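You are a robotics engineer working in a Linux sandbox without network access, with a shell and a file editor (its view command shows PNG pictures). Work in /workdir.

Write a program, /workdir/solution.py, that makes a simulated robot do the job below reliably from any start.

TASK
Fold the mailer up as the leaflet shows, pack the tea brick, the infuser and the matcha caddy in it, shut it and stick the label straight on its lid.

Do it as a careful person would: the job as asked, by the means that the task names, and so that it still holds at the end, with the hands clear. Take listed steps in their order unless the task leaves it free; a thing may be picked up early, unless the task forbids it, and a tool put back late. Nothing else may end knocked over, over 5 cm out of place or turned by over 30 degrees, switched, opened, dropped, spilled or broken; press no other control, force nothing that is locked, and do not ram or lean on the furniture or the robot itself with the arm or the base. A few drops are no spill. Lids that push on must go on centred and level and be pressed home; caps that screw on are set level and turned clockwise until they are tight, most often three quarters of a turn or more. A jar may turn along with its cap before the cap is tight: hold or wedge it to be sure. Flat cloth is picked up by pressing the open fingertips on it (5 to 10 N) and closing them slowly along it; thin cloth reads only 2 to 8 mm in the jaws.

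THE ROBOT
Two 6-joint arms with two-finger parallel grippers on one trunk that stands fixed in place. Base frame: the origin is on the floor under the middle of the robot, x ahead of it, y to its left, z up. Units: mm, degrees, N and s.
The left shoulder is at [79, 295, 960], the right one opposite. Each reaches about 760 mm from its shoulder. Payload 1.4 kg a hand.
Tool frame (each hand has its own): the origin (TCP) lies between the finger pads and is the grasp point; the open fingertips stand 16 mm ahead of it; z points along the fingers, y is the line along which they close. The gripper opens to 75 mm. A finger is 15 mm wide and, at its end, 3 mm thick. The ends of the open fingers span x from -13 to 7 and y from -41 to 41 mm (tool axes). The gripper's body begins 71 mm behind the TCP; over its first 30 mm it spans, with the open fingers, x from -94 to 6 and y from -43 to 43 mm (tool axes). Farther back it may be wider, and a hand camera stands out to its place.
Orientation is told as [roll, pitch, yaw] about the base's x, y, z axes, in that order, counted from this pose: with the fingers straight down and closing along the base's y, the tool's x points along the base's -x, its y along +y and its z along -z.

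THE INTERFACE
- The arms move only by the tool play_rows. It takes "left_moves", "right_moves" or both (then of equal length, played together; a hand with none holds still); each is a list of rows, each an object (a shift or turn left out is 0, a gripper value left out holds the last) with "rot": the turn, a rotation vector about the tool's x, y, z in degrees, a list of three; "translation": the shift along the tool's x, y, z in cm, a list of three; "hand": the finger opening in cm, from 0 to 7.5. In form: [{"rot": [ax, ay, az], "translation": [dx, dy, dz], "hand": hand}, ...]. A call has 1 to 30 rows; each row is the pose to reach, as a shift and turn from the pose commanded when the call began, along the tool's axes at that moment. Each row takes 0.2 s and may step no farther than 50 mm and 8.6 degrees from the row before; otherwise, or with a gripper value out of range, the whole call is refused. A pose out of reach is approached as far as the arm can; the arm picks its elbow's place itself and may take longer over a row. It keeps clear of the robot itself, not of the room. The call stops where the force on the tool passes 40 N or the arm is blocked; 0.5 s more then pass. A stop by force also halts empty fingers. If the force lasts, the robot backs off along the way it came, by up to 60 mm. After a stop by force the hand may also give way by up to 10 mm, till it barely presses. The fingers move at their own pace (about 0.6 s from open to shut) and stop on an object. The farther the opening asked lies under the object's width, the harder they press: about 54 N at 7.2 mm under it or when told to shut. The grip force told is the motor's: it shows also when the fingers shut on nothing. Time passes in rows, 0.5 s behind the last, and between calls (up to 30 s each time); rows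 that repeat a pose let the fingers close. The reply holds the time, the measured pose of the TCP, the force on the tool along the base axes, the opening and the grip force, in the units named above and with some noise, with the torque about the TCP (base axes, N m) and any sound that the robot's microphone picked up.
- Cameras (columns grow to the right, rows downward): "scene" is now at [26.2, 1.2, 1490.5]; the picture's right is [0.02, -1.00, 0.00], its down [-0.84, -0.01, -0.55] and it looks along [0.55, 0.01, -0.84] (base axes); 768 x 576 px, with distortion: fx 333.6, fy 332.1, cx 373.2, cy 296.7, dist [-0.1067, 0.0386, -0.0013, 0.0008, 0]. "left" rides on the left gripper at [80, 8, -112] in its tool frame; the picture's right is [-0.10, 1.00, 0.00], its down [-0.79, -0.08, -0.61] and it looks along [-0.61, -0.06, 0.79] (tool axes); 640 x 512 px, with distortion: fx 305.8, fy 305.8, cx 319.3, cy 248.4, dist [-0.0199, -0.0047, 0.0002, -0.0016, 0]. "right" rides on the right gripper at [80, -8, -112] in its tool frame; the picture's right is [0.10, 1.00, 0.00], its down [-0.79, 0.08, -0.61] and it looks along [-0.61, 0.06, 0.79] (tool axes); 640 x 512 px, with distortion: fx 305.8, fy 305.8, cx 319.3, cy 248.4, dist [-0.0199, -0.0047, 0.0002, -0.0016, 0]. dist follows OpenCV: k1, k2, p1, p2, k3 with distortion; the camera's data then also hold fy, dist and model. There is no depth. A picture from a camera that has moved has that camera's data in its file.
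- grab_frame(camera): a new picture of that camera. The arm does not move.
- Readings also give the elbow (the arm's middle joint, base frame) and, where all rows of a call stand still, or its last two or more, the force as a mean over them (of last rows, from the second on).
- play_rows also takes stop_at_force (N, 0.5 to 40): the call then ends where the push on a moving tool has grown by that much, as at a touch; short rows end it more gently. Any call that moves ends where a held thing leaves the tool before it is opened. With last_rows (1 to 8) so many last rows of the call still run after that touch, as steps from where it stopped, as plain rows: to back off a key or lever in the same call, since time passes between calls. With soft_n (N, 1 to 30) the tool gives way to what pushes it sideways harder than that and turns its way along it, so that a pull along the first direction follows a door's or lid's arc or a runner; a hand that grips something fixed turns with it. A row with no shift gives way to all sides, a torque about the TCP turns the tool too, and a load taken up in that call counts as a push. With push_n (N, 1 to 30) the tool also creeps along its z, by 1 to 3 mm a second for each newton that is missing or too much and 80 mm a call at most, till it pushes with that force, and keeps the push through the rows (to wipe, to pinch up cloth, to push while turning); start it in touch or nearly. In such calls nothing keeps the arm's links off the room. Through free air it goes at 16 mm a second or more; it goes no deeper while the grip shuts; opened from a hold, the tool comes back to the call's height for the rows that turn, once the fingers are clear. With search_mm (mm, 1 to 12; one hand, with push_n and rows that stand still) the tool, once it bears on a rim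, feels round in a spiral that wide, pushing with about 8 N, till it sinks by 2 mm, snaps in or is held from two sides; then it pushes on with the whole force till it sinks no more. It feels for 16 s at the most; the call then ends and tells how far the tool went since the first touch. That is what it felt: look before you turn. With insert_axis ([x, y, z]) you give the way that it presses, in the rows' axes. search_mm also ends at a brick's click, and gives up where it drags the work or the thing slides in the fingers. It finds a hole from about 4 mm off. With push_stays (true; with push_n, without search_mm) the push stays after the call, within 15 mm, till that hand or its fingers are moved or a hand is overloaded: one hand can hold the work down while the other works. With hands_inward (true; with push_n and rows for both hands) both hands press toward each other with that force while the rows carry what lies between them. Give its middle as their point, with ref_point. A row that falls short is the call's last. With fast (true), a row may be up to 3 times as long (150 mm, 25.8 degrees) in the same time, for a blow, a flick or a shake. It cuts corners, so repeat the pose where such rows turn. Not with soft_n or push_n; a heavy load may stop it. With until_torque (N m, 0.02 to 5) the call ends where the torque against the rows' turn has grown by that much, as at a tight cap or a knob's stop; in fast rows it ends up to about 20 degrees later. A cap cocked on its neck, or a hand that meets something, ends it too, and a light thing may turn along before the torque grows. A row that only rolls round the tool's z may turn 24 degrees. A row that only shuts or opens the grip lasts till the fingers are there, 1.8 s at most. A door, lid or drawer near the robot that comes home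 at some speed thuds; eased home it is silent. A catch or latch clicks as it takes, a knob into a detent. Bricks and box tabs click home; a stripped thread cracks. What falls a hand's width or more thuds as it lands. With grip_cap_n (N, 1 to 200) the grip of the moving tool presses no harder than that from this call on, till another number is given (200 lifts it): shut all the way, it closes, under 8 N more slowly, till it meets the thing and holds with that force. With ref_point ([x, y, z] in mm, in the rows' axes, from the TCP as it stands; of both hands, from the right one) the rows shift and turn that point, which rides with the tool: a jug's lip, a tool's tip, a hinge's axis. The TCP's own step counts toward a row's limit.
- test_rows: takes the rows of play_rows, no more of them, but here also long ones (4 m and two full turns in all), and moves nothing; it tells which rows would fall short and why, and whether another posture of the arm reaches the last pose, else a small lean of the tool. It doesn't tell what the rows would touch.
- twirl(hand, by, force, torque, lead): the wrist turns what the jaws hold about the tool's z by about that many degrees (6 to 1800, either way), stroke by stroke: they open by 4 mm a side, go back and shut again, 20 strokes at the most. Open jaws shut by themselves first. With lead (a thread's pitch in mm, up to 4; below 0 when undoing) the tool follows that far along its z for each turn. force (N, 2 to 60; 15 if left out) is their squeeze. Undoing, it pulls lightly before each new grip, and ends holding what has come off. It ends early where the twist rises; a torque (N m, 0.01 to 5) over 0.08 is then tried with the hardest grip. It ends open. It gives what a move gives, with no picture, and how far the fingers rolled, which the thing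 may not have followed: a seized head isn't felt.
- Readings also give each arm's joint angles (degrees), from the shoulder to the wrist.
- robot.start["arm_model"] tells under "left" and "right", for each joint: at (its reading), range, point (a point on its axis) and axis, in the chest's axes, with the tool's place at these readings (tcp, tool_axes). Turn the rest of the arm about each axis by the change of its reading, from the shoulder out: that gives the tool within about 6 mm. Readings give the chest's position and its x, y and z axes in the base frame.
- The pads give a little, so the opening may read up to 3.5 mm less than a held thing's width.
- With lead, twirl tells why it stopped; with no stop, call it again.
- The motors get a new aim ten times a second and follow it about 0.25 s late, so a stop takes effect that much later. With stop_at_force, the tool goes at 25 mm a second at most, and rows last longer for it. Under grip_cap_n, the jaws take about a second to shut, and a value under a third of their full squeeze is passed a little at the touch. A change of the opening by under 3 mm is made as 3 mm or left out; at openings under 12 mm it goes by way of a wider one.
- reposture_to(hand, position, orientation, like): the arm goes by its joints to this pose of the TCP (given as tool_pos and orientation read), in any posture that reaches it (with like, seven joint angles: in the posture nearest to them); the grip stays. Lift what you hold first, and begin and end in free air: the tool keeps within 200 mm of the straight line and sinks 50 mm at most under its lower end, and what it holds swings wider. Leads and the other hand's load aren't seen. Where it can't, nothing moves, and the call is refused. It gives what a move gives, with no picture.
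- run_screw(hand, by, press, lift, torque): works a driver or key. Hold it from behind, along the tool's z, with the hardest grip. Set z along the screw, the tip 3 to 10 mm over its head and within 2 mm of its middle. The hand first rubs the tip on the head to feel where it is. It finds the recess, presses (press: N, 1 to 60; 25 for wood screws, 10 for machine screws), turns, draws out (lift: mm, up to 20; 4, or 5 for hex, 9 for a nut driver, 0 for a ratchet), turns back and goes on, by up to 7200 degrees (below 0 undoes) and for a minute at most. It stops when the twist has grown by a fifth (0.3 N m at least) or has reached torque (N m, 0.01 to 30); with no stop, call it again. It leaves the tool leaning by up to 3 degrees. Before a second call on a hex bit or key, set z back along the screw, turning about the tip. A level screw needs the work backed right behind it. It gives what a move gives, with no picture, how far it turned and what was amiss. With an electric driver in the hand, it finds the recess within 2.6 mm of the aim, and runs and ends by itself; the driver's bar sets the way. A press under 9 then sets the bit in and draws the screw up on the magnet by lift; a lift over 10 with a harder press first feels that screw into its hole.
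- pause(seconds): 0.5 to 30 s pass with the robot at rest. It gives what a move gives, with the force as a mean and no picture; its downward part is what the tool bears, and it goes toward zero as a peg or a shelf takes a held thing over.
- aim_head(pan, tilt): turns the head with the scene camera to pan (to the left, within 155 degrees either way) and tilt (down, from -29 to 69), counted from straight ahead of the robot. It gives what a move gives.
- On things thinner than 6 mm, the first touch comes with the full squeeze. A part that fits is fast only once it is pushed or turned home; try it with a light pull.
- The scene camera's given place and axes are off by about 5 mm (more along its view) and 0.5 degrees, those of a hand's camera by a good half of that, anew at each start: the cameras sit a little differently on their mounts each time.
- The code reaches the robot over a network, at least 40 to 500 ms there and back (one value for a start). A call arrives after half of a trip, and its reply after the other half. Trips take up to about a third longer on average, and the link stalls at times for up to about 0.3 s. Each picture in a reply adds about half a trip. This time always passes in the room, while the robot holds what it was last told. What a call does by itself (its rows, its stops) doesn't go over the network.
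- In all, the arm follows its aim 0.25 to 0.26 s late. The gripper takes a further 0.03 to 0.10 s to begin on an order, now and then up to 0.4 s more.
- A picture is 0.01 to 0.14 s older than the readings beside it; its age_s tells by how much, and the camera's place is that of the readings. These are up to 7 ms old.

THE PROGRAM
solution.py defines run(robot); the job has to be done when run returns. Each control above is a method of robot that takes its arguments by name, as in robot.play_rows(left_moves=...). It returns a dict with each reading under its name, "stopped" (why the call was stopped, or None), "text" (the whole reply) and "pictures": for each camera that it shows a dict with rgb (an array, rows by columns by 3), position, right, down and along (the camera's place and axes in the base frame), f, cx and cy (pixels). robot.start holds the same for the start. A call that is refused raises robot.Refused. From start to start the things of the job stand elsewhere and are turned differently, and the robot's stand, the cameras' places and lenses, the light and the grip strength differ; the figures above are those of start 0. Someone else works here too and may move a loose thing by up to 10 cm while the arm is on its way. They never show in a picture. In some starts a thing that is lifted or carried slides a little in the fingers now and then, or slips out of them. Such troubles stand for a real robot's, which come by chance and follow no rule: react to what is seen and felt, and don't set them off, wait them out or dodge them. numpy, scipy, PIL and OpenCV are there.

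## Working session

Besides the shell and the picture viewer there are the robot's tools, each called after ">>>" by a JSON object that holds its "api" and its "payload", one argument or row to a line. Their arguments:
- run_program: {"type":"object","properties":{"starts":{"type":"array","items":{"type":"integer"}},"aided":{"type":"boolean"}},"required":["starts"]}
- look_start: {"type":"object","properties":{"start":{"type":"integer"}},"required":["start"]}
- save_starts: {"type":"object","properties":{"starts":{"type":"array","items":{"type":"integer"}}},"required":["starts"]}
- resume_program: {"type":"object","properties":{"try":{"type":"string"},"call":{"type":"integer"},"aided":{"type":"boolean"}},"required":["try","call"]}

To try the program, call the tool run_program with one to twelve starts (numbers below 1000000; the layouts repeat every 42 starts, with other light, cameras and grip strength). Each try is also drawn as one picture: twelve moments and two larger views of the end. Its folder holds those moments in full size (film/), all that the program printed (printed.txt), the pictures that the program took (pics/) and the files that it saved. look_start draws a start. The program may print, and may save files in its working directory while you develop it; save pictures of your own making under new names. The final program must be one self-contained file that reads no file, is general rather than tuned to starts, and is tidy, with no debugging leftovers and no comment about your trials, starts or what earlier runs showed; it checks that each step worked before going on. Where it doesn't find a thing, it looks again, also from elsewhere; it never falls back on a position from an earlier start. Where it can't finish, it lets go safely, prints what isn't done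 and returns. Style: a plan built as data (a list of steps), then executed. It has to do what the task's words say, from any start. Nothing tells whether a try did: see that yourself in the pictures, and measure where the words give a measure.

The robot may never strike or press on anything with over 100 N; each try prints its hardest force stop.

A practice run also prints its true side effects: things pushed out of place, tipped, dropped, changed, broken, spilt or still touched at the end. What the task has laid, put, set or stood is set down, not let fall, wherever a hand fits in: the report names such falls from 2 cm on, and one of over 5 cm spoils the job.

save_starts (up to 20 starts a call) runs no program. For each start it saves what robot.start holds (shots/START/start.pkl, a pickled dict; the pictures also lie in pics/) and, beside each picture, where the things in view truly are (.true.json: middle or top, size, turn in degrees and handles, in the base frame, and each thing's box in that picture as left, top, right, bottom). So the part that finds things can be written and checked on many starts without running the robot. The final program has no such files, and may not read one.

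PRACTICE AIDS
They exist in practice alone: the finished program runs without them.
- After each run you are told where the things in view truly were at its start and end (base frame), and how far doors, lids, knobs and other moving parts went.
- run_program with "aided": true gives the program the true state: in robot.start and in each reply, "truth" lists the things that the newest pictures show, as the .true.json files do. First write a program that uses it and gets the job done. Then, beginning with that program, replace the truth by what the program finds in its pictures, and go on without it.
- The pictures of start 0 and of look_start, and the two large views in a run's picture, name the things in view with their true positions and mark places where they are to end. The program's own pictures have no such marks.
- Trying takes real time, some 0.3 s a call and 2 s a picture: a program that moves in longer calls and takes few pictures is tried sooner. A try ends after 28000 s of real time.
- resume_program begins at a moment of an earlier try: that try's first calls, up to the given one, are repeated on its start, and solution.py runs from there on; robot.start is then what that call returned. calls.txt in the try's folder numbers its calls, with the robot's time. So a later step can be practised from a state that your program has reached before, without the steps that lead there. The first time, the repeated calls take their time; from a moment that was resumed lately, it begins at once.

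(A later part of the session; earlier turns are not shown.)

>>> {"api": "run_program", "payload": {
  "starts": [1,2,4,6,7,8,10,11],
  "aided": true
}}

```text
start 1: the program ran to its end; ended at 117 s after 82 calls; force stops 0; side effects: none; picture: runs/096_start1/film.png
truly, at the start (base frame, mm): mailer middle [392.0, -33.0, 741.0], turned -89.0 degrees; tea brick middle [466.0, 345.0, 755.0], turned -75.0 degrees; mailer inside top [396.0, -33.0, 743.0], turned -89.0 degrees; infuser middle [546.0, 365.0, 757.0], turned -79.0 degrees; matcha caddy middle [386.0, 338.0, 757.0], turned -79.0 degrees; label middle [458.0, -340.0, 815.0], turned -92.0 degrees; label feeder middle [498.0, -341.0, 777.0], turned -92.0 degrees; mailer right inner wall middle [396.0, -215.0, 741.0], turned to 0.0 degrees (shut 90.0, open 0.0); mailer right wall top middle [395.0, -185.0, 741.0], turned to 0.0 degrees (shut 90.0, open 0.0); order tray middle [470.0, 349.0, 744.0], turned -79.0 degrees; mailer right front ear middle [313.0, -149.0, 741.0], turned to -0.0 degrees (shut 90.0, open 0.0); mailer right outer wall middle [395.0, -154.0, 741.0], turned to -0.0 degrees (shut 90.0, open 0.0); mailer right back ear middle [476.0, -146.0, 741.0], turned to 0.0 degrees (shut 90.0, open 0.0); mailer front wall middle [309.0, -35.0, 741.0], turned to 0.0 degrees (shut 90.0, open 0.0)
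truly, at the end (base frame, mm): mailer middle [423.0, -15.0, 742.0], turned -74.0 degrees; tea brick middle [466.0, 345.0, 755.0], turned -75.0 degrees; mailer inside top [427.0, -14.0, 743.0], turned -74.0 degrees; infuser middle [546.0, 365.0, 757.0], turned -79.0 degrees; matcha caddy middle [386.0, 338.0, 757.0], turned -79.0 degrees; label middle [458.0, -340.0, 815.0], turned -92.0 degrees; order tray middle [470.0, 349.0, 744.0], turned -79.0 degrees; label feeder middle [498.0, -341.0, 777.0], turned -92.0 degrees; mailer left inner wall middle [372.0, 160.0, 742.0], turned to 0.1 degrees (shut 90.0, open 0.0); mailer right front ear middle [377.0, -148.0, 742.0], turned to 0.0 degrees (shut 90.0, open 0.0); mailer right inner wall middle [475.0, -190.0, 742.0], turned to -0.0 degrees (shut 90.0, open 0.0); mailer left wall top middle [380.0, 131.0, 742.0], turned to 0.1 degrees (shut 90.0, open 0.0); mailer right wall top middle [466.0, -161.0, 742.0], turned to 0.3 degrees (shut 90.0, open 0.0); mailer right outer wall middle [458.0, -131.0, 741.0], turned to -0.0 degrees (shut 90.0, open 0.0)
truly, parts that move: mailer right inner wall turns from 90 (shut) to 0 (open) degrees: 0 at the start, 0 to 0 on the way, -0 at the end; mailer right wall top turns from 90 (shut) to 0 (open) degrees: 0 at the start, 0 to 0.3 on the way, 0.3 at the end; mailer right front ear turns from 90 (shut) to 0 (open) degrees: -0 at the start, -0 to -0 on the way, 0 at the end; mailer right outer wall turns from 90 (shut) to 0 (open) degrees: -0 at the start, -0 to -0 on the way, -0 at the end; mailer right back ear turns from 90 (shut) to 0 (open) degrees: 0 at the start, 0 to 0 on the way, 0 at the end; mailer front wall turns from 90 (shut) to 0 (open) degrees: 0 at the start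, 0 to 0.1 on the way, 0.1 at the end; mailer left inner wall turns from 90 (shut) to 0 (open) degrees: 0 at the start, 0 to 0.1 on the way, 0.1 at the end; mailer left wall top turns from 90 (shut) to 0 (open) degrees: 0 at the start, 0 to 0.1 on the way, 0.1 at the end

start 2: the program ran to its end; ended at 112 s after 82 calls; force stops 0; side effects: none; picture: runs/096_start2/film.png
truly, at the start (base frame, mm): mailer middle [456.0, -72.0, 741.0], turned -107.0 degrees; tea brick middle [497.0, 306.0, 755.0], turned 109.0 degrees; mailer inside top [460.0, -73.0, 743.0], turned -107.0 degrees; infuser middle [418.0, 281.0, 757.0], turned 105.0 degrees; matcha caddy middle [577.0, 319.0, 757.0], turned 105.0 degrees; label middle [522.0, -370.0, 815.0], turned -98.0 degrees; mailer right inner wall middle [401.0, -246.0, 741.0], turned to 0.0 degrees (shut 90.0, open 0.0); mailer right wall top middle [410.0, -217.0, 741.0], turned to 0.0 degrees (shut 90.0, open 0.0); label feeder middle [562.0, -375.0, 777.0], turned -98.0 degrees; mailer right outer wall middle [420.0, -188.0, 741.0], turned to -0.0 degrees (shut 90.0, open 0.0); mailer right front ear middle [344.0, -157.0, 741.0], turned to -0.0 degrees (shut 90.0, open 0.0); order tray middle [494.0, 301.0, 744.0], turned 105.0 degrees; mailer right back ear middle [499.0, -206.0, 741.0], turned to 0.0 degrees (shut 90.0, open 0.0); mailer right lid wing middle [583.0, -219.0, 741.0], turned to 0.0 degrees (shut 90.0, open 0.0)
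truly, at the end (base frame, mm): mailer middle [436.0, -17.0, 742.0], turned -73.0 degrees; tea brick middle [497.0, 306.0, 755.0], turned 109.0 degrees; mailer inside top [440.0, -16.0, 743.0], turned -73.0 degrees; infuser middle [418.0, 281.0, 757.0], turned 105.0 degrees; matcha caddy middle [577.0, 319.0, 757.0], turned 105.0 degrees; label middle [522.0, -370.0, 815.0], turned -98.0 degrees; order tray middle [494.0, 301.0, 744.0], turned 105.0 degrees; label feeder middle [562.0, -375.0, 777.0], turned -98.0 degrees; mailer left inner wall middle [383.0, 157.0, 742.0], turned to 0.0 degrees (shut 90.0, open 0.0); mailer right front ear middle [391.0, -150.0, 742.0], turned to 0.1 degrees (shut 90.0, open 0.0); mailer right inner wall middle [489.0, -192.0, 742.0], turned to 0.0 degrees (shut 90.0, open 0.0); mailer left wall top middle [392.0, 128.0, 742.0], turned to 0.1 degrees (shut 90.0, open 0.0); mailer right wall top middle [480.0, -163.0, 742.0], turned to 0.2 degrees (shut 90.0, open 0.0)
truly, parts that move: mailer right inner wall turns from 90 (shut) to 0 (open) degrees: 0 at the start, 0 to 0 on the way, 0 at the end; mailer right wall top turns from 90 (shut) to 0 (open) degrees: 0 at the start, 0 to 0.2 on the way, 0.2 at the end; mailer right outer wall turns from 90 (shut) to 0 (open) degrees: -0 at the start, -0 to -0 on the way, -0 at the end; mailer right front ear turns from 90 (shut) to 0 (open) degrees: -0 at the start, -0 to 0.1 on the way, 0.1 at the end; mailer right back ear turns from 90 (shut) to 0 (open) degrees: 0 at the start, 0 to 0 on the way, 0 at the end; mailer right lid wing turns from 90 (shut) to 0 (open) degrees: 0 at the start, 0 to 0 on the way, 0 at the end; mailer left outer wall turns from 90 (shut) to 0 (open) degrees: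 0 at the start, 0 to 0 on the way, -0 at the end; mailer left wall top turns from 90 (shut) to 0 (open) degrees: 0.1 at the start, 0.1 to 0.1 on the way, 0.1 at the end

start 4: the program ran to its end; ended at 692 s after 330 calls; force stops 0; side effects: none; picture: runs/096_start4/film.png
truly, at the start (base frame, mm): mailer middle [442.0, -27.0, 741.0], turned -95.0 degrees; tea brick middle [533.0, 321.0, 755.0], turned -93.0 degrees; mailer inside top [446.0, -27.0, 743.0], turned -95.0 degrees; infuser middle [616.0, 316.0, 757.0], turned -97.0 degrees; matcha caddy middle [454.0, 339.0, 757.0], turned -97.0 degrees; label middle [450.0, -351.0, 815.0], turned -58.0 degrees; label feeder middle [484.0, -329.0, 777.0], turned -58.0 degrees; mailer right inner wall middle [427.0, -209.0, 741.0], turned to 0.0 degrees (shut 90.0, open 0.0); mailer right wall top middle [429.0, -178.0, 741.0], turned to 0.0 degrees (shut 90.0, open 0.0); mailer right front ear middle [351.0, -134.0, 741.0], turned to -0.0 degrees (shut 90.0, open 0.0); mailer right outer wall middle [432.0, -148.0, 741.0], turned to -0.0 degrees (shut 90.0, open 0.0); order tray middle [538.0, 325.0, 744.0], turned -97.0 degrees; mailer right back ear middle [514.0, -148.0, 741.0], turned to 0.0 degrees (shut 90.0, open 0.0)
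truly, at the end (base frame, mm): mailer middle [436.0, 62.0, 741.0], turned -117.0 degrees; tea brick middle [410.0, 15.0, 752.0], turned 151.0 degrees; infuser middle [414.0, 64.0, 754.0], turned 146.0 degrees; matcha caddy middle [466.0, 86.0, 754.0], turned -173.0 degrees; label middle [450.0, -351.0, 815.0], turned -58.0 degrees; mailer right lid wing middle [401.0, -10.0, 818.0], turned to 95.0 degrees (shut 90.0, open 0.0); mailer right wall top middle [395.0, -18.0, 797.0], turned to 80.0 degrees (shut 90.0, open 0.0); mailer right outer wall middle [394.0, -21.0, 769.0], turned to 89.6 degrees (shut 90.0, open 0.0); mailer left lid wing middle [474.0, 134.0, 818.0], turned to 94.3 degrees (shut 90.0, open 0.0); mailer right inner wall middle [397.0, -15.0, 771.0], turned to 99.1 degrees (shut 90.0, open 0.0); mailer left wall top middle [477.0, 143.0, 797.0], turned to 80.1 degrees (shut 90.0, open 0.0); mailer tuck flap middle [393.0, 84.0, 861.0], turned to 59.1 degrees (shut 90.0, open 0.0); mailer left outer wall middle [479.0, 145.0, 769.0], turned to 89.6 degrees (shut 90.0, open 0.0); mailer left inner wall middle [476.0, 139.0, 771.0], turned to 99.0 degrees (shut 90.0, open 0.0); order tray middle [538.0, 325.0, 744.0], turned -97.0 degrees; mailer front wall middle [387.0, 87.0, 769.0], turned to 90.7 degrees (shut 90.0, open 0.0)
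truly, parts that move: mailer right inner wall turns from 90 (shut) to 0 (open) degrees: 0 at the start, 0 to 105.2 on the way, 99.1 at the end; mailer right wall top turns from 90 (shut) to 0 (open) degrees: 0 at the start, 0 to 98.3 on the way, 80 at the end; mailer right front ear turns from 90 (shut) to 0 (open) degrees: -0 at the start, -10.3 to 154.5 on the way, 89.5 at the end; mailer right outer wall turns from 90 (shut) to 0 (open) degrees: -0 at the start, -0.1 to 90.4 on the way, 89.6 at the end; mailer right back ear turns from 90 (shut) to 0 (open) degrees: 0 at the start, -72.5 to 157.4 on the way, 89.5 at the end; mailer left inner wall turns from 90 (shut) to 0 (open) degrees: 0 at the start, 0 to 110.8 on the way, 99 at the end; mailer left front ear turns from 90 (shut) to 0 (open) degrees: -0 at the start, -10.3 to 154.4 on the way, 89.5 at the end; mailer left wall top turns from 90 (shut) to 0 (open) degrees: 0 at the start, 0 to 98.3 on the way, 80.1 at the end

start 6: the program ran to its end; ended at 272 s after 150 calls; force stops 0; side effects: to box flap is still touched; picture: runs/096_start6/film.png
truly, at the start (base frame, mm): mailer middle [332.0, 151.0, 741.0], turned -96.0 degrees; tea brick middle [434.0, 441.0, 755.0], turned -90.0 degrees; mailer inside top [336.0, 151.0, 743.0], turned -96.0 degrees; infuser middle [517.0, 439.0, 757.0], turned -94.0 degrees; matcha caddy middle [355.0, 456.0, 757.0], turned -94.0 degrees; label middle [355.0, -217.0, 815.0], turned -95.0 degrees; mailer right front ear middle [239.0, 46.0, 741.0], turned to -0.0 degrees (shut 90.0, open 0.0); mailer right outer wall middle [319.0, 31.0, 741.0], turned to -0.0 degrees (shut 90.0, open 0.0); mailer right wall top middle [316.0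, 0.0, 741.0], turned to 0.0 degrees (shut 90.0, open 0.0); mailer right inner wall middle [313.0, -30.0, 741.0], turned to 0.0 degrees (shut 90.0, open 0.0); mailer front wall middle [249.0, 160.0, 741.0], turned to 0.0 degrees (shut 90.0, open 0.0); mailer right back ear middle [401.0, 29.0, 741.0], turned to 0.0 degrees (shut 90.0, open 0.0); mailer left inner wall middle [350.0, 332.0, 741.0], turned to 0.0 degrees (shut 90.0, open 0.0); mailer left wall top middle [347.0, 302.0, 741.0], turned to 0.0 degrees (shut 90.0, open 0.0); mailer left outer wall middle [344.0, 271.0, 741.0], turned to -0.0 degrees (shut 90.0, open 0.0); mailer left front ear middle [262.0, 273.0, 741.0], turned to -0.0 degrees (shut 90.0, open 0.0)
truly, at the end (base frame, mm): mailer middle [319.0, 6.0, 742.0], turned -34.0 degrees; tea brick middle [434.0, 441.0, 755.0], turned -90.0 degrees; mailer inside top [321.0, 9.0, 743.0], turned -34.0 degrees; infuser middle [517.0, 439.0, 757.0], turned -94.0 degrees; matcha caddy middle [355.0, 456.0, 757.0], turned -94.0 degrees; label middle [355.0, -217.0, 815.0], turned -95.0 degrees; mailer tuck flap middle [426.0, 167.0, 868.0], turned to 0.0 degrees (shut 90.0, open 0.0); label feeder middle [394.0, -220.0, 777.0], turned -95.0 degrees; mailer left lid wing middle [308.0, 174.0, 818.0], turned to 8.3 degrees (shut 90.0, open 0.0); mailer lid middle [394.0, 119.0, 815.0], turned to 0.5 degrees (shut 90.0, open 0.0); mailer right front ear middle [381.0, -108.0, 767.0], turned to -0.9 degrees (shut 90.0, open 0.0); mailer right inner wall middle [471.0, -95.0, 742.0], turned to 1.0 degrees (shut 90.0, open 0.0); mailer right wall top middle [445.0, -78.0, 742.0], turned to -0.0 degrees (shut 90.0, open 0.0); mailer right outer wall middle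 [420.0, -61.0, 742.0], turned to 0.0 degrees (shut 90.0, open 0.0); mailer right lid wing middle [479.0, 63.0, 816.0], turned to 0.0 degrees (shut 90.0, open 0.0); mailer left back ear middle [265.0, 131.0, 759.0], turned to 0.2 degrees (shut 90.0, open 0.0)
truly, parts that move: mailer right front ear turns from 90 (shut) to 0 (open) degrees: -0 at the start, -8.1 to 1.1 on the way, -0.9 at the end; mailer right outer wall turns from 90 (shut) to 0 (open) degrees: -0 at the start, -8.8 to 2.3 on the way, 0 at the end; mailer right wall top turns from 90 (shut) to 0 (open) degrees: 0 at the start, -0.3 to 2.6 on the way, -0 at the end; mailer right inner wall turns from 90 (shut) to 0 (open) degrees: 0 at the start, 0 to 4.1 on the way, 1 at the end; mailer front wall turns from 90 (shut) to 0 (open) degrees: 0 at the start, 0 to 139.2 on the way, 79.2 at the end; mailer right back ear turns from 90 (shut) to 0 (open) degrees: 0 at the start, -1.4 to 0.1 on the way, -1.2 at the end; mailer left inner wall turns from 90 (shut) to 0 (open) degrees: 0 at the start, 0 to 0 on the way, -0 at the end; mailer left wall top turns from 90 (shut) to 0 (open) degrees: 0 at the start, 0 to 0.1 on the way, 0 at the end

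start 7: the program ran to its end; ended at 279 s after 157 calls; force stops 2, the hardest at 40 N; side effects: none; picture: runs/096_start7/film.png
truly, at the start (base frame, mm): mailer middle [458.0, 55.0, 741.0], turned -111.0 degrees; tea brick middle [517.0, 420.0, 755.0], turned -91.0 degrees; mailer inside top [462.0, 53.0, 743.0], turned -111.0 degrees; infuser middle [600.0, 416.0, 757.0], turned -95.0 degrees; matcha caddy middle [439.0, 436.0, 757.0], turned -95.0 degrees; label middle [519.0, -245.0, 815.0], turned -115.0 degrees; mailer right front ear middle [341.0, -22.0, 741.0], turned to -0.0 degrees (shut 90.0, open 0.0); mailer right wall top middle [403.0, -87.0, 741.0], turned to 0.0 degrees (shut 90.0, open 0.0); mailer right inner wall middle [392.0, -115.0, 741.0], turned to 0.0 degrees (shut 90.0, open 0.0); mailer left front ear middle [423.0, 191.0, 741.0], turned to -0.0 degrees (shut 90.0, open 0.0); mailer right outer wall middle [414.0, -58.0, 741.0], turned to -0.0 degrees (shut 90.0, open 0.0); mailer front wall middle [381.0, 85.0, 741.0], turned to 0.0 degrees (shut 90.0, open 0.0); order tray middle [523.0, 423.0, 744.0], turned -95.0 degrees; mailer left inner wall middle [523.0, 225.0, 741.0], turned to 0.0 degrees (shut 90.0, open 0.0); mailer left wall top middle [512.0, 197.0, 741.0], turned to 0.0 degrees (shut 90.0, open 0.0); mailer right back ear middle [493.0, -81.0, 741.0], turned to 0.0 degrees (shut 90.0, open 0.0)
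truly, at the end (base frame, mm): mailer middle [458.0, 68.0, 741.0], turned -81.0 degrees; tea brick middle [517.0, 420.0, 755.0], turned -91.0 degrees; mailer inside top [462.0, 69.0, 743.0], turned -81.0 degrees; infuser middle [600.0, 416.0, 757.0], turned -95.0 degrees; matcha caddy middle [439.0, 436.0, 757.0], turned -95.0 degrees; label middle [519.0, -245.0, 815.0], turned -115.0 degrees; mailer left inner wall middle [430.0, 248.0, 742.0], turned to 0.0 degrees (shut 90.0, open 0.0); mailer right front ear middle [400.0, -56.0, 758.0], turned to 1.2 degrees (shut 90.0, open 0.0); mailer left wall top middle [434.0, 218.0, 742.0], turned to 0.2 degrees (shut 90.0, open 0.0); mailer right inner wall middle [485.0, -112.0, 743.0], turned to 0.0 degrees (shut 90.0, open 0.0); mailer left front ear middle [365.0, 170.0, 757.0], turned to 0.0 degrees (shut 90.0, open 0.0); mailer left outer wall middle [439.0, 188.0, 742.0], turned to 0.3 degrees (shut 90.0, open 0.0); mailer right wall top middle [481.0, -82.0, 742.0], turned to 0.2 degrees (shut 90.0, open 0.0); mailer right outer wall middle [476.0, -51.0, 742.0], turned to 0.6 degrees (shut 90.0, open 0.0); mailer left back ear middle [515.0, 193.0, 758.0], turned to 0.1 degrees (shut 90.0, open 0.0); mailer left lid wing middle [580.0, 190.0, 813.0], turned to 8.8 degrees (shut 90.0, open 0.0)
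truly, parts that move: mailer right front ear turns from 90 (shut) to 0 (open) degrees: -0 at the start, -0 to 1.4 on the way, 1.2 at the end; mailer right wall top turns from 90 (shut) to 0 (open) degrees: 0 at the start, 0 to 0.3 on the way, 0.2 at the end; mailer right inner wall turns from 90 (shut) to 0 (open) degrees: 0 at the start, 0 to 0 on the way, 0 at the end; mailer left front ear turns from 90 (shut) to 0 (open) degrees: -0 at the start, -0 to 0.1 on the way, 0 at the end; mailer right outer wall turns from 90 (shut) to 0 (open) degrees: -0 at the start, -0 to 2.9 on the way, 0.6 at the end; mailer front wall turns from 90 (shut) to 0 (open) degrees: 0 at the start, 0 to 78.5 on the way, 36.9 at the end; mailer left inner wall turns from 90 (shut) to 0 (open) degrees: 0 at the start, 0 to 0.1 on the way, 0 at the end; mailer left wall top turns from 90 (shut) to 0 (open) degrees: 0 at the start, 0 to 0.2 on the way, 0.2 at the end

start 8: the program ran to its end; ended at 180 s after 123 calls; force stops 1, the hardest at 40 N; side effects: none; picture: runs/096_start8/film.png
truly, at the start (base frame, mm): mailer middle [405.0, 65.0, 741.0], turned -75.0 degrees; tea brick middle [510.0, 440.0, 755.0], turned 99.0 degrees; mailer inside top [409.0, 66.0, 743.0], turned -75.0 degrees; infuser middle [427.0, 429.0, 757.0], turned 95.0 degrees; matcha caddy middle [590.0, 438.0, 757.0], turned 95.0 degrees; label middle [457.0, -222.0, 815.0], turned -74.0 degrees; mailer left inner wall middle [357.0, 241.0, 741.0], turned to 0.0 degrees (shut 90.0, open 0.0); order tray middle [505.0, 436.0, 744.0], turned 95.0 degrees; mailer left wall top middle [365.0, 212.0, 741.0], turned to 0.0 degrees (shut 90.0, open 0.0); mailer left outer wall middle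 [373.0, 182.0, 741.0], turned to -0.0 degrees (shut 90.0, open 0.0); label feeder middle [496.0, -211.0, 777.0], turned -74.0 degrees; mailer left back ear middle [454.0, 197.0, 741.0], turned to 0.0 degrees (shut 90.0, open 0.0); mailer left front ear middle [296.0, 154.0, 741.0], turned to -0.0 degrees (shut 90.0, open 0.0); mailer left lid wing middle [538.0, 207.0, 741.0], turned to 0.0 degrees (shut 90.0, open 0.0); mailer right inner wall middle [453.0, -110.0, 741.0], turned to 0.0 degrees (shut 90.0, open 0.0); mailer right front ear middle [357.0, -66.0, 741.0], turned to -0.0 degrees (shut 90.0, open 0.0)
truly, at the end (base frame, mm): mailer middle [431.0, 105.0, 742.0], turned -75.0 degrees; tea brick middle [510.0, 440.0, 755.0], turned 99.0 degrees; mailer inside top [435.0, 106.0, 743.0], turned -75.0 degrees; infuser middle [427.0, 429.0, 757.0], turned 95.0 degrees; matcha caddy middle [590.0, 438.0, 757.0], turned 95.0 degrees; label middle [457.0, -222.0, 815.0], turned -74.0 degrees; mailer left inner wall middle [382.0, 281.0, 742.0], turned to 0.0 degrees (shut 90.0, open 0.0); mailer left wall top middle [390.0, 251.0, 742.0], turned to 0.1 degrees (shut 90.0, open 0.0); mailer right front ear middle [383.0, -27.0, 748.0], turned to 0.1 degrees (shut 90.0, open 0.0); mailer right inner wall middle [479.0, -71.0, 743.0], turned to -0.0 degrees (shut 90.0, open 0.0); mailer left outer wall middle [399.0, 222.0, 742.0], turned to 0.3 degrees (shut 90.0, open 0.0); mailer right wall top middle [471.0, -42.0, 742.0], turned to 0.0 degrees (shut 90.0, open 0.0); mailer left back ear middle [479.0, 237.0, 742.0], turned to 0.1 degrees (shut 90.0, open 0.0); mailer right outer wall middle [463.0, -12.0, 742.0], turned to 0.6 degrees (shut 90.0, open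 0.0); label feeder middle [496.0, -211.0, 777.0], turned -74.0 degrees; mailer left front ear middle [322.0, 194.0, 748.0], turned to 0.0 degrees (shut 90.0, open 0.0)
truly, parts that move: mailer left inner wall turns from 90 (shut) to 0 (open) degrees: 0 at the start, 0 to 0.1 on the way, 0 at the end; mailer left wall top turns from 90 (shut) to 0 (open) degrees: 0 at the start, 0 to 0.1 on the way, 0.1 at the end; mailer left outer wall turns from 90 (shut) to 0 (open) degrees: -0 at the start, -0 to 0.7 on the way, 0.3 at the end; mailer left back ear turns from 90 (shut) to 0 (open) degrees: 0 at the start, 0 to 0.1 on the way, 0.1 at the end; mailer left front ear turns from 90 (shut) to 0 (open) degrees: -0 at the start, -0 to -0 on the way, 0 at the end; mailer left lid wing turns from 90 (shut) to 0 (open) degrees: 0 at the start, 0 to 0.1 on the way, 0.1 at the end; mailer right inner wall turns from 90 (shut) to 0 (open) degrees: 0 at the start, 0 to 0 on the way, -0 at the end; mailer right front ear turns from 90 (shut) to 0 (open) degrees: -0 at the start, -0 to 0.1 on the way, 0.1 at the end

start 10: the program ran to its end; ended at 690 s after 347 calls; force stops 0; side effects: none; picture: runs/096_start10/film.png
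truly, at the start (base frame, mm): mailer middle [396.0, -19.0, 741.0], turned -104.0 degrees; tea brick middle [434.0, 379.0, 755.0], turned -179.0 degrees; mailer inside top [400.0, -20.0, 743.0], turned -104.0 degrees; infuser middle [434.0, 296.0, 757.0], turned 177.0 degrees; matcha caddy middle [447.0, 459.0, 757.0], turned 177.0 degrees; label middle [398.0, -332.0, 815.0], turned -65.0 degrees; label feeder middle [434.0, -315.0, 777.0], turned -65.0 degrees; mailer right inner wall middle [350.0, -195.0, 741.0], turned to 0.0 degrees (shut 90.0, open 0.0); order tray middle [438.0, 374.0, 744.0], turned 177.0 degrees; mailer left front ear middle [345.0, 112.0, 741.0], turned to -0.0 degrees (shut 90.0, open 0.0); mailer left inner wall middle [442.0, 157.0, 741.0], turned to 0.0 degrees (shut 90.0, open 0.0); mailer right wall top middle [358.0, -166.0, 741.0], turned to 0.0 degrees (shut 90.0, open 0.0); mailer left wall top middle [434.0, 128.0, 741.0], turned to 0.0 degrees (shut 90.0, open 0.0); mailer left outer wall middle [426.0, 98.0, 741.0], turned to -0.0 degrees (shut 90.0, open 0.0); mailer right outer wall middle [366.0, -136.0, 741.0], turned to -0.0 degrees (shut 90.0, open 0.0); mailer right back ear middle [447.0, -150.0, 741.0], turned to 0.0 degrees (shut 90.0, open 0.0)
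truly, at the end (base frame, mm): mailer middle [394.0, 29.0, 741.0], turned -93.0 degrees; label middle [401.0, 11.0, 796.0], turned -92.0 degrees; mailer left wall top middle [399.0, 119.0, 797.0], turned to 80.6 degrees (shut 90.0, open 0.0); mailer right wall top middle [389.0, -61.0, 797.0], turned to 80.1 degrees (shut 90.0, open 0.0); mailer left outer wall middle [399.0, 122.0, 769.0], turned to 89.6 degrees (shut 90.0, open 0.0); mailer right outer wall middle [389.0, -64.0, 769.0], turned to 89.6 degrees (shut 90.0, open 0.0); mailer left inner wall middle [399.0, 115.0, 771.0], turned to 98.6 degrees (shut 90.0, open 0.0); mailer right inner wall middle [390.0, -57.0, 771.0], turned to 99.1 degrees (shut 90.0, open 0.0); label feeder middle [434.0, -315.0, 777.0], turned -65.0 degrees; order tray middle [438.0, 374.0, 744.0], turned 177.0 degrees; mailer lid middle [395.0, 29.0, 794.0], turned to 91.5 degrees (shut 90.0, open 0.0); mailer tuck flap middle [342.0, 32.0, 768.0], turned to 88.0 degrees (shut 90.0, open 0.0); mailer front wall middle [338.0, 32.0, 769.0], turned to 89.4 degrees (shut 90.0, open 0.0); mailer back wall middle [449.0, 26.0, 769.0], turned to 91.0 degrees (shut 90.0, open 0.0)
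truly, parts that move: mailer right inner wall turns from 90 (shut) to 0 (open) degrees: 0 at the start, 0 to 112.1 on the way, 99.1 at the end; mailer left front ear turns from 90 (shut) to 0 (open) degrees: -0 at the start, -8.2 to 154.6 on the way, 89.5 at the end; mailer left inner wall turns from 90 (shut) to 0 (open) degrees: 0 at the start, 0 to 112.1 on the way, 98.6 at the end; mailer right wall top turns from 90 (shut) to 0 (open) degrees: 0 at the start, 0 to 98.3 on the way, 80.1 at the end; mailer left wall top turns from 90 (shut) to 0 (open) degrees: 0 at the start, 0 to 98 on the way, 80.6 at the end; mailer left outer wall turns from 90 (shut) to 0 (open) degrees: -0 at the start, -0 to 90.4 on the way, 89.6 at the end; mailer right outer wall turns from 90 (shut) to 0 (open) degrees: -0 at the start, -0.1 to 90.4 on the way, 89.6 at the end; mailer right back ear turns from 90 (shut) to 0 (open) degrees: 0 at the start, -73.5 to 158.5 on the way, 89.5 at the end

start 11: the program ran to its end; ended at 108 s after 69 calls; force stops 0; side effects: none; picture: runs/096_start11/film.png
truly, at the start (base frame, mm): mailer middle [457.0, 84.0, 741.0], turned -101.0 degrees; tea brick middle [494.0, 425.0, 755.0], turned 72.0 degrees; mailer inside top [461.0, 83.0, 743.0], turned -101.0 degrees; infuser middle [415.0, 452.0, 757.0], turned 68.0 degrees; matcha caddy middle [565.0, 387.0, 757.0], turned 68.0 degrees; label middle [473.0, -270.0, 815.0], turned -89.0 degrees; mailer right front ear middle [356.0, -13.0, 741.0], turned to -0.0 degrees (shut 90.0, open 0.0); mailer front wall middle [376.0, 99.0, 741.0], turned to 0.0 degrees (shut 90.0, open 0.0); mailer right wall top middle [429.0, -65.0, 741.0], turned to 0.0 degrees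 (shut 90.0, open 0.0); mailer right outer wall middle [435.0, -35.0, 741.0], turned to -0.0 degrees (shut 90.0, open 0.0); mailer right inner wall middle [423.0, -95.0, 741.0], turned to 0.0 degrees (shut 90.0, open 0.0); mailer right back ear middle [516.0, -44.0, 741.0], turned to 0.0 degrees (shut 90.0, open 0.0); mailer left front ear middle [399.0, 211.0, 741.0], turned to -0.0 degrees (shut 90.0, open 0.0); mailer back wall middle [539.0, 68.0, 741.0], turned to -0.0 degrees (shut 90.0, open 0.0); mailer left outer wall middle [480.0, 203.0, 741.0], turned to -0.0 degrees (shut 90.0, open 0.0); order tray middle [488.0, 423.0, 744.0], turned 68.0 degrees
truly, at the end (base frame, mm): mailer middle [439.0, 34.0, 742.0], turned -70.0 degrees; tea brick middle [494.0, 425.0, 755.0], turned 72.0 degrees; mailer inside top [443.0, 35.0, 743.0], turned -70.0 degrees; infuser middle [415.0, 452.0, 757.0], turned 68.0 degrees; matcha caddy middle [565.0, 387.0, 757.0], turned 68.0 degrees; label middle [473.0, -270.0, 815.0], turned -89.0 degrees; order tray middle [488.0, 423.0, 744.0], turned 68.0 degrees; mailer left inner wall middle [377.0, 205.0, 742.0], turned to 0.1 degrees (shut 90.0, open 0.0); label feeder middle [513.0, -269.0, 777.0], turned -89.0 degrees; mailer left wall top middle [387.0, 176.0, 742.0], turned to 0.1 degrees (shut 90.0, open 0.0); mailer left outer wall middle [397.0, 147.0, 741.0], turned to -0.0 degrees (shut 90.0, open 0.0); mailer left front ear middle [323.0, 113.0, 742.0], turned to 0.1 degrees (shut 90.0, open 0.0); mailer left back ear middle [477.0, 169.0, 742.0], turned to 0.1 degrees (shut 90.0, open 0.0)
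truly, parts that move: mailer right front ear turns from 90 (shut) to 0 (open) degrees: -0 at the start, -0 to 0.1 on the way, 0.1 at the end; mailer front wall turns from 90 (shut) to 0 (open) degrees: 0 at the start, 0 to 0.1 on the way, 0.1 at the end; mailer right wall top turns from 90 (shut) to 0 (open) degrees: 0 at the start, 0 to 0.1 on the way, 0.1 at the end; mailer right outer wall turns from 90 (shut) to 0 (open) degrees: -0 at the start, -0 to -0 on the way, -0 at the end; mailer right inner wall turns from 90 (shut) to 0 (open) degrees: 0 at the start, 0 to 0 on the way, 0 at the end; mailer right back ear turns from 90 (shut) to 0 (open) degrees: 0 at the start, 0 to 0.1 on the way, 0.1 at the end; mailer left front ear turns from 90 (shut) to 0 (open) degrees: -0 at the start, -0 to 0.1 on the way, 0.1 at the end; mailer back wall turns from 90 (shut) to 0 (open) degrees: -0 at the start, -0 to -0 on the way, 0 at the end
```

```bash
cd /workdir; dev/s
```

```text
== runs/096_start1
[0]survey [5]slide_blank [10]calibrate [28]calibrate [46]calibrate [64]calibrate 
STOP 82 given up

== runs/096_start10
[0]survey [5]slide_blank [10]slide_blank [15]calibrate [33]calibrate [51]prise_front [62]lift_lid [74]slide_blank [79]crease_front [105]slide_blank [105]crease_back [123]fold_side [151]fold_side [179]lean_lid_back [190]pack [206]pack [222]pack [238]fold_wing [257]fold_wing [276]fold_tuck [290]wings_in [299]tuck_in [312]press_lid [319]stick_label [347]END 
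== runs/096_start11
[0]survey [5]slide_blank [10]slide_blank [15]calibrate [33]calibrate [51]calibrate 
STOP 69 given up

== runs/096_start2
[0]survey [5]slide_blank [10]calibrate [28]calibrate [46]calibrate [64]calibrate 
STOP 82 given up

== runs/096_start4
[0]survey [5]slide_blank [10]calibrate [28]calibrate [46]prise_front [57]lift_lid [69]slide_blank [74]crease_front [97]slide_blank [97]crease_back [115]fold_side [143]fold_side [171]lean_lid_back [182]pack [198]pack [214]pack [230]fold_wing [249]fold_wing [268]fold_tuck [282]wings_in [291]tuck_in [304]tuck_in [317]tuck_in 
STOP 330 given up

== runs/096_start6
[0]survey [5]slide_blank [10]calibrate [28]calibrate [46]prise_front [57]lift_lid [69]slide_blank [74]crease_front [90]slide_blank [90]crease_back [111]crease_back [136]crease_back 
  ! the left hand cannot reach [286. 257. 809.]

STOP 150 given up

== runs/096_start7
[0]survey [5]slide_blank [10]slide_blank [15]calibrate [33]calibrate [51]prise_front 
  ! stopped in row 4 (left hand): the force on the tool passed its limit at 40 N (the readings are from after 
[69]prise_front [80]lift_lid [92]slide_blank [97]crease_front 
  ! stopped in row 2 (right hand): the arm was blocked (hand on something outside); the commanded pose is now 
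[122]crease_front 
  ! stopped in row 2 (right hand): the arm was blocked (hand on something outside); the commanded pose is now 
[140]crease_front 
  ! stopped in row 9 (right hand): the force on the tool passed its limit at 40 N (the readings are from after

STOP 157 given up

== runs/096_start8
[0]survey [5]slide_blank [10]calibrate [28]calibrate [46]prise_front 
  ! stopped in row 2 (left hand): the force on the tool passed its limit at 40 N (the readings are from after 
[64]prise_front [75]lift_lid 
  ! the left hand cannot reach [546. 294. 822.]
[91]lift_lid 
  ! the left hand cannot reach [534. 293. 827.]
[107]lift_lid 
  ! the left hand cannot reach [536. 294. 826.]

STOP 123 given up
```

```bash
cd /workdir && wc -l src/*.py && cat src/aa_geom.py src/ab_card.py src/b_camera.py
```

```text
  137 src/aa_geom.py
   47 src/ab_card.py
  113 src/b_camera.py
   99 src/bb_fit.py
  122 src/bc_things.py
  226 src/c_rig.py
  148 src/e_job.py
  156 src/f_fold.py
  107 src/g_sides.py
  128 src/h_pack.py
   60 src/i_label.py
   64 src/z_plan.py
 1407 total
import contextlib
import copy
import functools
import itertools
import re

import cv2
import numpy as np
from scipy import ndimage
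from scipy.optimize import least_squares
from scipy.spatial import cKDTree
from scipy.spatial.transform import Rotation

# ---------------------------------------------------------------- geometry

HANDS = ("left", "right")
SIDE = {"left": 1, "right": -1}
OTHER = {"left": "right", "right": "left"}
X, Y, Z = np.eye(3)
FINGERS_DOWN = np.diag([-1.0, 1.0, -1.0])
TIP = 16.0
TABLE = 740.0
CARD = 2.8


def vec(*values):
    return np.array(values, float)


def unit(v):
    v = np.asarray(v, float)
    return v / np.linalg.norm(v, axis=-1, keepdims=True)


def sin(degrees):
    return np.sin(np.radians(degrees))


def cos(degrees):
    return np.cos(np.radians(degrees))


def atan(y, x):
    return np.degrees(np.arctan2(y, x))


def turn(rotvec):
    """The matrix of a rotation vector given in degrees."""
    return cv2.Rodrigues(np.radians(np.asarray(rotvec, float)))[0]


def rotvec(matrix):
    return Rotation.from_matrix(matrix).as_rotvec(degrees=True)


def frame(position=(0, 0, 0), axes=None):
    pose = np.eye(4)
    pose[:3, 3] = position
    if axes is not None:
        pose[:3, :3] = axes
    return pose


def on_table(x, y, yaw):
    return frame((x, y, TABLE), turn(Z * yaw))


def nudge(six):
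    """The pose of a shift (mm) and a rotation vector (degrees)."""
    return frame(six[:3], turn(six[3:6]))


def inverse(pose):
    return frame(-pose[:3, :3].T @ pose[:3, 3], pose[:3, :3].T)


def carry(pose, points):
    return np.asarray(points, float) @ pose[:3, :3].T + pose[:3, 3]


def gap(pose, other):
    """Shift and turn that lead from the other pose to this one."""
    return np.r_[pose[:3, 3] - other[:3, 3], rotvec(pose[:3, :3] @ other[:3, :3].T)]


# ---------------------------------------------------------------- the arms

UPPER_ARM, FOREARM, ELBOW_CRANK, WRIST_LINK = 264.0, 252.24, 13.76, 74.0
WRIST_TO_TIP = vec(44.0, 0.0, 166.3 + TIP)
JOINT_LOW = vec(-140, -88, 22, -88, -88, -118)
JOINT_HIGH = vec(140, 118, 175, 88, 88, 118)


def arm_chain(hand, q):
    """Fingertip pose and the places of shoulder, elbow and wrist joints at the angles q."""
    swing = turn(Z * q[0])
    pitch = q[1] + q[2] - 90 + q[3]
    shoulder = vec(60, 300 * SIDE[hand], 960) + 20 * swing[:, 0]
    elbow = shoulder + UPPER_ARM * swing @ vec(sin(q[1]), 0, cos(q[1]))
    lean = q[1] + q[2] - ELBOW_CRANK
    cuff = elbow + FOREARM * swing @ vec(sin(lean), 0, cos(lean))
    link = swing @ turn(Y * pitch)
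    wrist = cuff + WRIST_LINK * link[:, 0]
    axes = link @ turn(Z * q[4]) @ turn(Y * 90) @ turn(Z * q[5])
    return frame(wrist + axes @ WRIST_TO_TIP, axes), [shoulder, elbow, cuff, wrist, wrist + 60 * link[:, 2]]


def arm_levers(hand, q):
    """How the fingertips move with each joint, in metres per radian."""
    pose, (shoulder, elbow, cuff, wrist, motor) = arm_chain(hand, q)
    across = turn(Z * q[0])[:, 1]
    axes = [Z, across, across, across, unit(motor - wrist), pose[:3, 2]]
    pivots = [vec(60, 300 * SIDE[hand], 0), shoulder, elbow, cuff, wrist, wrist]
    return np.cross(axes, pose[:3, 3] - pivots).T / 1000


def arm_angles(hand, pose):
    """The joint angles that put the fingertips at the pose."""
    axes = pose[:3, :3]
    wrist = pose[:3, 3] - axes @ WRIST_TO_TIP - vec(60, 300 * SIDE[hand], 960)
    swing = atan(wrist[1], wrist[0])
    local = turn(-Z * swing) @ axes
    pitch = atan(-local[2, 2], local[0, 2])
    splay = atan(local[1, 2], np.hypot(local[0, 2], local[2, 2]))
    rest = (turn(Y * pitch) @ turn(Z * splay) @ turn(Y * 90)).T @ local
    out = np.hypot(wrist[0], wrist[1]) - 20 - WRIST_LINK * cos(pitch)
    up = wrist[2] + WRIST_LINK * sin(pitch)
    cosine = (out**2 + up**2 - UPPER_ARM**2 - FOREARM**2) / (2 * UPPER_ARM * FOREARM)
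    bend = np.degrees(np.arccos(np.clip(cosine, -1, 1))) - 200 * max(cosine - 1, 0)
    lift = 90 - atan(up, out) - atan(FOREARM * sin(bend), UPPER_ARM + FOREARM * cos(bend))
    elbow = bend + ELBOW_CRANK
    return vec(swing, lift, elbow, pitch - lift - elbow + 90, splay, atan(rest[1, 0], rest[0, 0]))


def joint_room(hand, pose):
    q = arm_angles(hand, pose)
    return min((q - JOINT_LOW).min(), (JOINT_HIGH - q).min())


# ---------------------------------------------------------------- the mailer
# Its frame: u toward the lid, v to the left, z up from the table, origin under the middle of the base.


def both_sides(half):
    return half + [(u, -v) for u, v in half[::-1] if v]


def panel_table():
    """name: (parent, a point on the crease, the way out from the crease, outline), all on the flat blank."""
    table = {
        "base": (None, (-55.5, 0), (1, 0), both_sides([(-55.5, 93.3), (55.5, 93.3)])),
        "front": ("base", (-55.5, 0), (-1, 0),
                  both_sides([(-99.5, 0), (-101, 5.5), (-105, 9.3), (-110, 11), (-110, 90), (-55.5, 90)])),
        "back": ("base", (55.5, 0), (1, 0), both_sides([(55.5, 90), (110.4, 90)])),
        "lid": ("back", (110.4, 0), (1, 0), both_sides([(110.4, 82.6), (218, 82.6)])),
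        "tuck": ("lid", (218, 0), (1, 0),
                 both_sides([(218, 77), (245, 77), (253.4, 75.3), (260.6, 70.6), (265.3, 63.4), (267, 55)]))}
    for side, s in SIDE.items():
        ear = [(59, 90), (59, 136), (62.5, 140), (92.7, 140), (106.5, 116.5), (108, 90)]
        for name, parent, crease, outline in (
                ("front ear", "front", 90, [(-u, v) for u, v in ear[::-1]]),
                ("back ear", "back", 90, ear),
                ("outer", "base", 93.3, [(-56.7, 93.3), (-56.7, 148.3), (56.7, 148.3), (56.7, 93.3)]),
                ("top", side + " outer", 148.3, [(-53.3, 148.3), (-53, 155.1), (53, 155.1), (53.3, 148.3)]),
                ("inner", side + " top", 155.1, [(-53, 155.1), (-50.5, 207), (50.5, 207), (53, 155.1)]),
                ("wing", "lid", 82.6, [(113.3, 82.6), (115, 91), (120, 99.5), (126, 106.3), (133, 111.7),
                                       (145, 119.5), (158.5, 127), (195, 127), (210, 82.6)])):
            table[f"{side} {name}"] = (parent, (0, s * crease), (0, s), [(u, s * v) for u, v in outline[::s]])
    return table


PANELS = panel_table()


def crease_pose(name, angle):
    _, crease, way, _ = PANELS[name]
    pivot = vec(*crease, CARD / 2)
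    axes = turn(vec(way[1], -way[0], 0) * angle)
    return frame(pivot - axes @ pivot, axes)


def panel_pose(name, folds):
    """Carries points of the flat blank to where the folds (name: degrees) put that panel."""
    return panel_pose(PANELS[name][0], folds) @ crease_pose(name, folds.get(name, 0)) if name else np.eye(4)


# ---------------------------------------------------------------- pictures


class Picture:
    """A picture with its camera; pose holds the camera's right, down and along axes."""

    def __init__(self, data):
        axes = Rotation.from_matrix(np.column_stack([data["right"], data["down"], data["along"]])).as_matrix()
        self.pose = frame(data["position"], axes)
        self.focal = vec(data["f"], data.get("fy", data["f"]))
        self.centre = vec(data["cx"], data["cy"])
        self.dist = np.array(data.get("dist", np.zeros(5)), float)
        self.rgb = np.float32(data["rgb"])

    def outline(self):
        return card_outline(self)

    def placed(self, pose):
        other = copy.copy(self)
        other.pose = pose
        return other

    def project(self, points):
        local = (np.asarray(points, float) - self.pose[:3, 3]) @ self.pose[:3, :3]
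        depth = np.maximum(local[..., 2], 1)
        x, y = local[..., 0] / depth, local[..., 1] / depth
        k1, k2, p1, p2, k3 = self.dist
        r = np.minimum(x * x + y * y, 3)
        a, b = np.clip(x, -2, 2), np.clip(y, -2, 2)
        bent = [x * k + 2 * p1 * a * b + p2 * (r + 2 * a * a), y * k + p1 * (r + 2 * b * b) + 2 * p2 * a * b]
        return np.stack(bent, -1) * self.focal + self.centre

    def rays(self, pixels):
        matrix = np.array([[self.focal[0], 0, self.centre[0]], [0, self.focal[1], self.centre[1]], [0, 0, 1]])
        pixels = np.asarray(pixels, float).reshape(-1, 1, 2)
        flat = cv2.undistortPointsIter(pixels, matrix, self.dist, None, None, (3, 30, 1e-6)).reshape(-1, 2)
        return np.c_[flat, np.ones(len(flat))] @ self.pose[:3, :3].T

    def on_level(self, pixels, height):
        rays = self.rays(pixels)
        return self.pose[:3, 3] + rays * ((height - self.pose[2, 3]) / np.minimum(rays[:, 2], -1e-3))[:, None]

    def shows(self, pixels, border=5):
        return ((pixels > border) & (pixels < vec(*self.rgb.shape[1::-1]) - 1 - border)).all(-1)


def sample(image, pixels):
    return ndimage.map_coordinates(image, [pixels[..., 1], pixels[..., 0]], order=1, mode="nearest")


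def table_tint(picture):
    """The colour in which the camera shows the grey table."""
    pixels = picture.project(np.mgrid[350:640:15, -450:460:15, TABLE:TABLE + 1].reshape(3, -1).T)
    columns, rows = np.int32(pixels[picture.shows(pixels)]).T
    colours = picture.rgb[rows, columns]
    tint = np.median(colours[colours[:, 2].argsort()][int(0.6 * len(rows)):int(0.85 * len(rows))], 0)
    return tint / tint.mean()


def card_colours(rgb):
    """Brightness, warmth and the mask of brown card."""
    red, green, blue = cv2.split(cv2.GaussianBlur(rgb.astype(np.float32), (0, 0), 0.7))
    light = (red + green + blue) / 3
    warm = red - blue
    mask = (warm > 0.17 * (light + 25)) & (light > 22) & (green > blue + 0.3 * warm) & (green < red)
    return light, warm, mask.astype(np.uint8)


def card_outline(picture):
    """Places and outward normals of the edges between card and what is light behind it."""
    light, warm, mask = card_colours(picture.rgb)
    _, labels, stats, _ = cv2.connectedComponentsWithStats(cv2.morphologyEx(mask, cv2.MORPH_OPEN, np.ones((3, 3))))
    mask = (stats[:, cv2.CC_STAT_AREA] > 150)[labels] & (labels > 0)
    contours = cv2.findContours(mask.astype(np.uint8), cv2.RETR_LIST, cv2.CHAIN_APPROX_NONE)[0]
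    pixels = np.vstack([np.zeros((0, 2))] + [contour[:, 0] for contour in contours if len(contour) > 15])
    pixels = pixels[picture.shows(pixels)]
    soft = cv2.GaussianBlur(warm, (0, 0), 1.4)
    normals = unit(1e-6 - np.c_[tuple(sample(cv2.Sobel(soft, cv2.CV_32F, *way), pixels) for way in ((1, 0), (0, 1)))])
    steps = np.arange(-3.5, 3.6, 0.5)
    profile = sample(warm, pixels[:, None] + steps[:, None] * normals[:, None])
    inside, outside = profile[:, :2].mean(1, keepdims=True), profile[:, -2:].mean(1, keepdims=True)
    shift = steps[0] - 0.25 + 0.5 * np.clip((profile - outside) / (inside - outside + 1e-6), 0, 1).sum(1)
    beyond = sample(light, pixels[:, None] + vec(3, 5, 8)[:, None] * normals[:, None]).max(1)
    clean = (outside < 0.5 * inside - 2)[:, 0] & (beyond > 0.8 * np.median(np.append(light[mask], 70)))
    return (pixels + shift[:, None] * normals)[clean], normals[clean]


def along_edges(polygons, step):
    """Points along closed polygons, with the directions of their edges."""
    points, ways = [], []
    for polygon in polygons:
        for a, b in zip(polygon, np.roll(polygon, -1, 0)):
            count = max(1, int(np.linalg.norm(b - a) / step))
            points.append(a + np.outer((np.arange(count) + 0.5) / count, b - a))
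            ways.append(np.tile(unit(b - a), (count, 1)))
    return np.vstack(points), np.vstack(ways)


def fingertip_pixels(pictures):
    """Where the ends of the two open fingers show in a hand camera's pictures."""
    red = np.median([picture.rgb[175:270, :, 0] for picture in pictures], 0).astype(np.float32)
    tips = []
    for left in (205, 360):
        patch = cv2.resize(red[:, left:left + 75], None, fx=4, fy=4, interpolation=cv2.INTER_CUBIC)
        dark = patch < (np.percentile(patch, 5) + np.percentile(patch, 70)) / 2
        _, labels, stats, _ = cv2.connectedComponentsWithStats(dark.astype(np.uint8))
        rows, columns = np.nonzero(labels == 1 + stats[1:, cv2.CC_STAT_AREA].argmax())
        tips.append((left + (columns[:300].mean() - 1.5) / 4, 175 + (rows[:300].mean() - 1.5) / 4))
    return np.array(tips)
```

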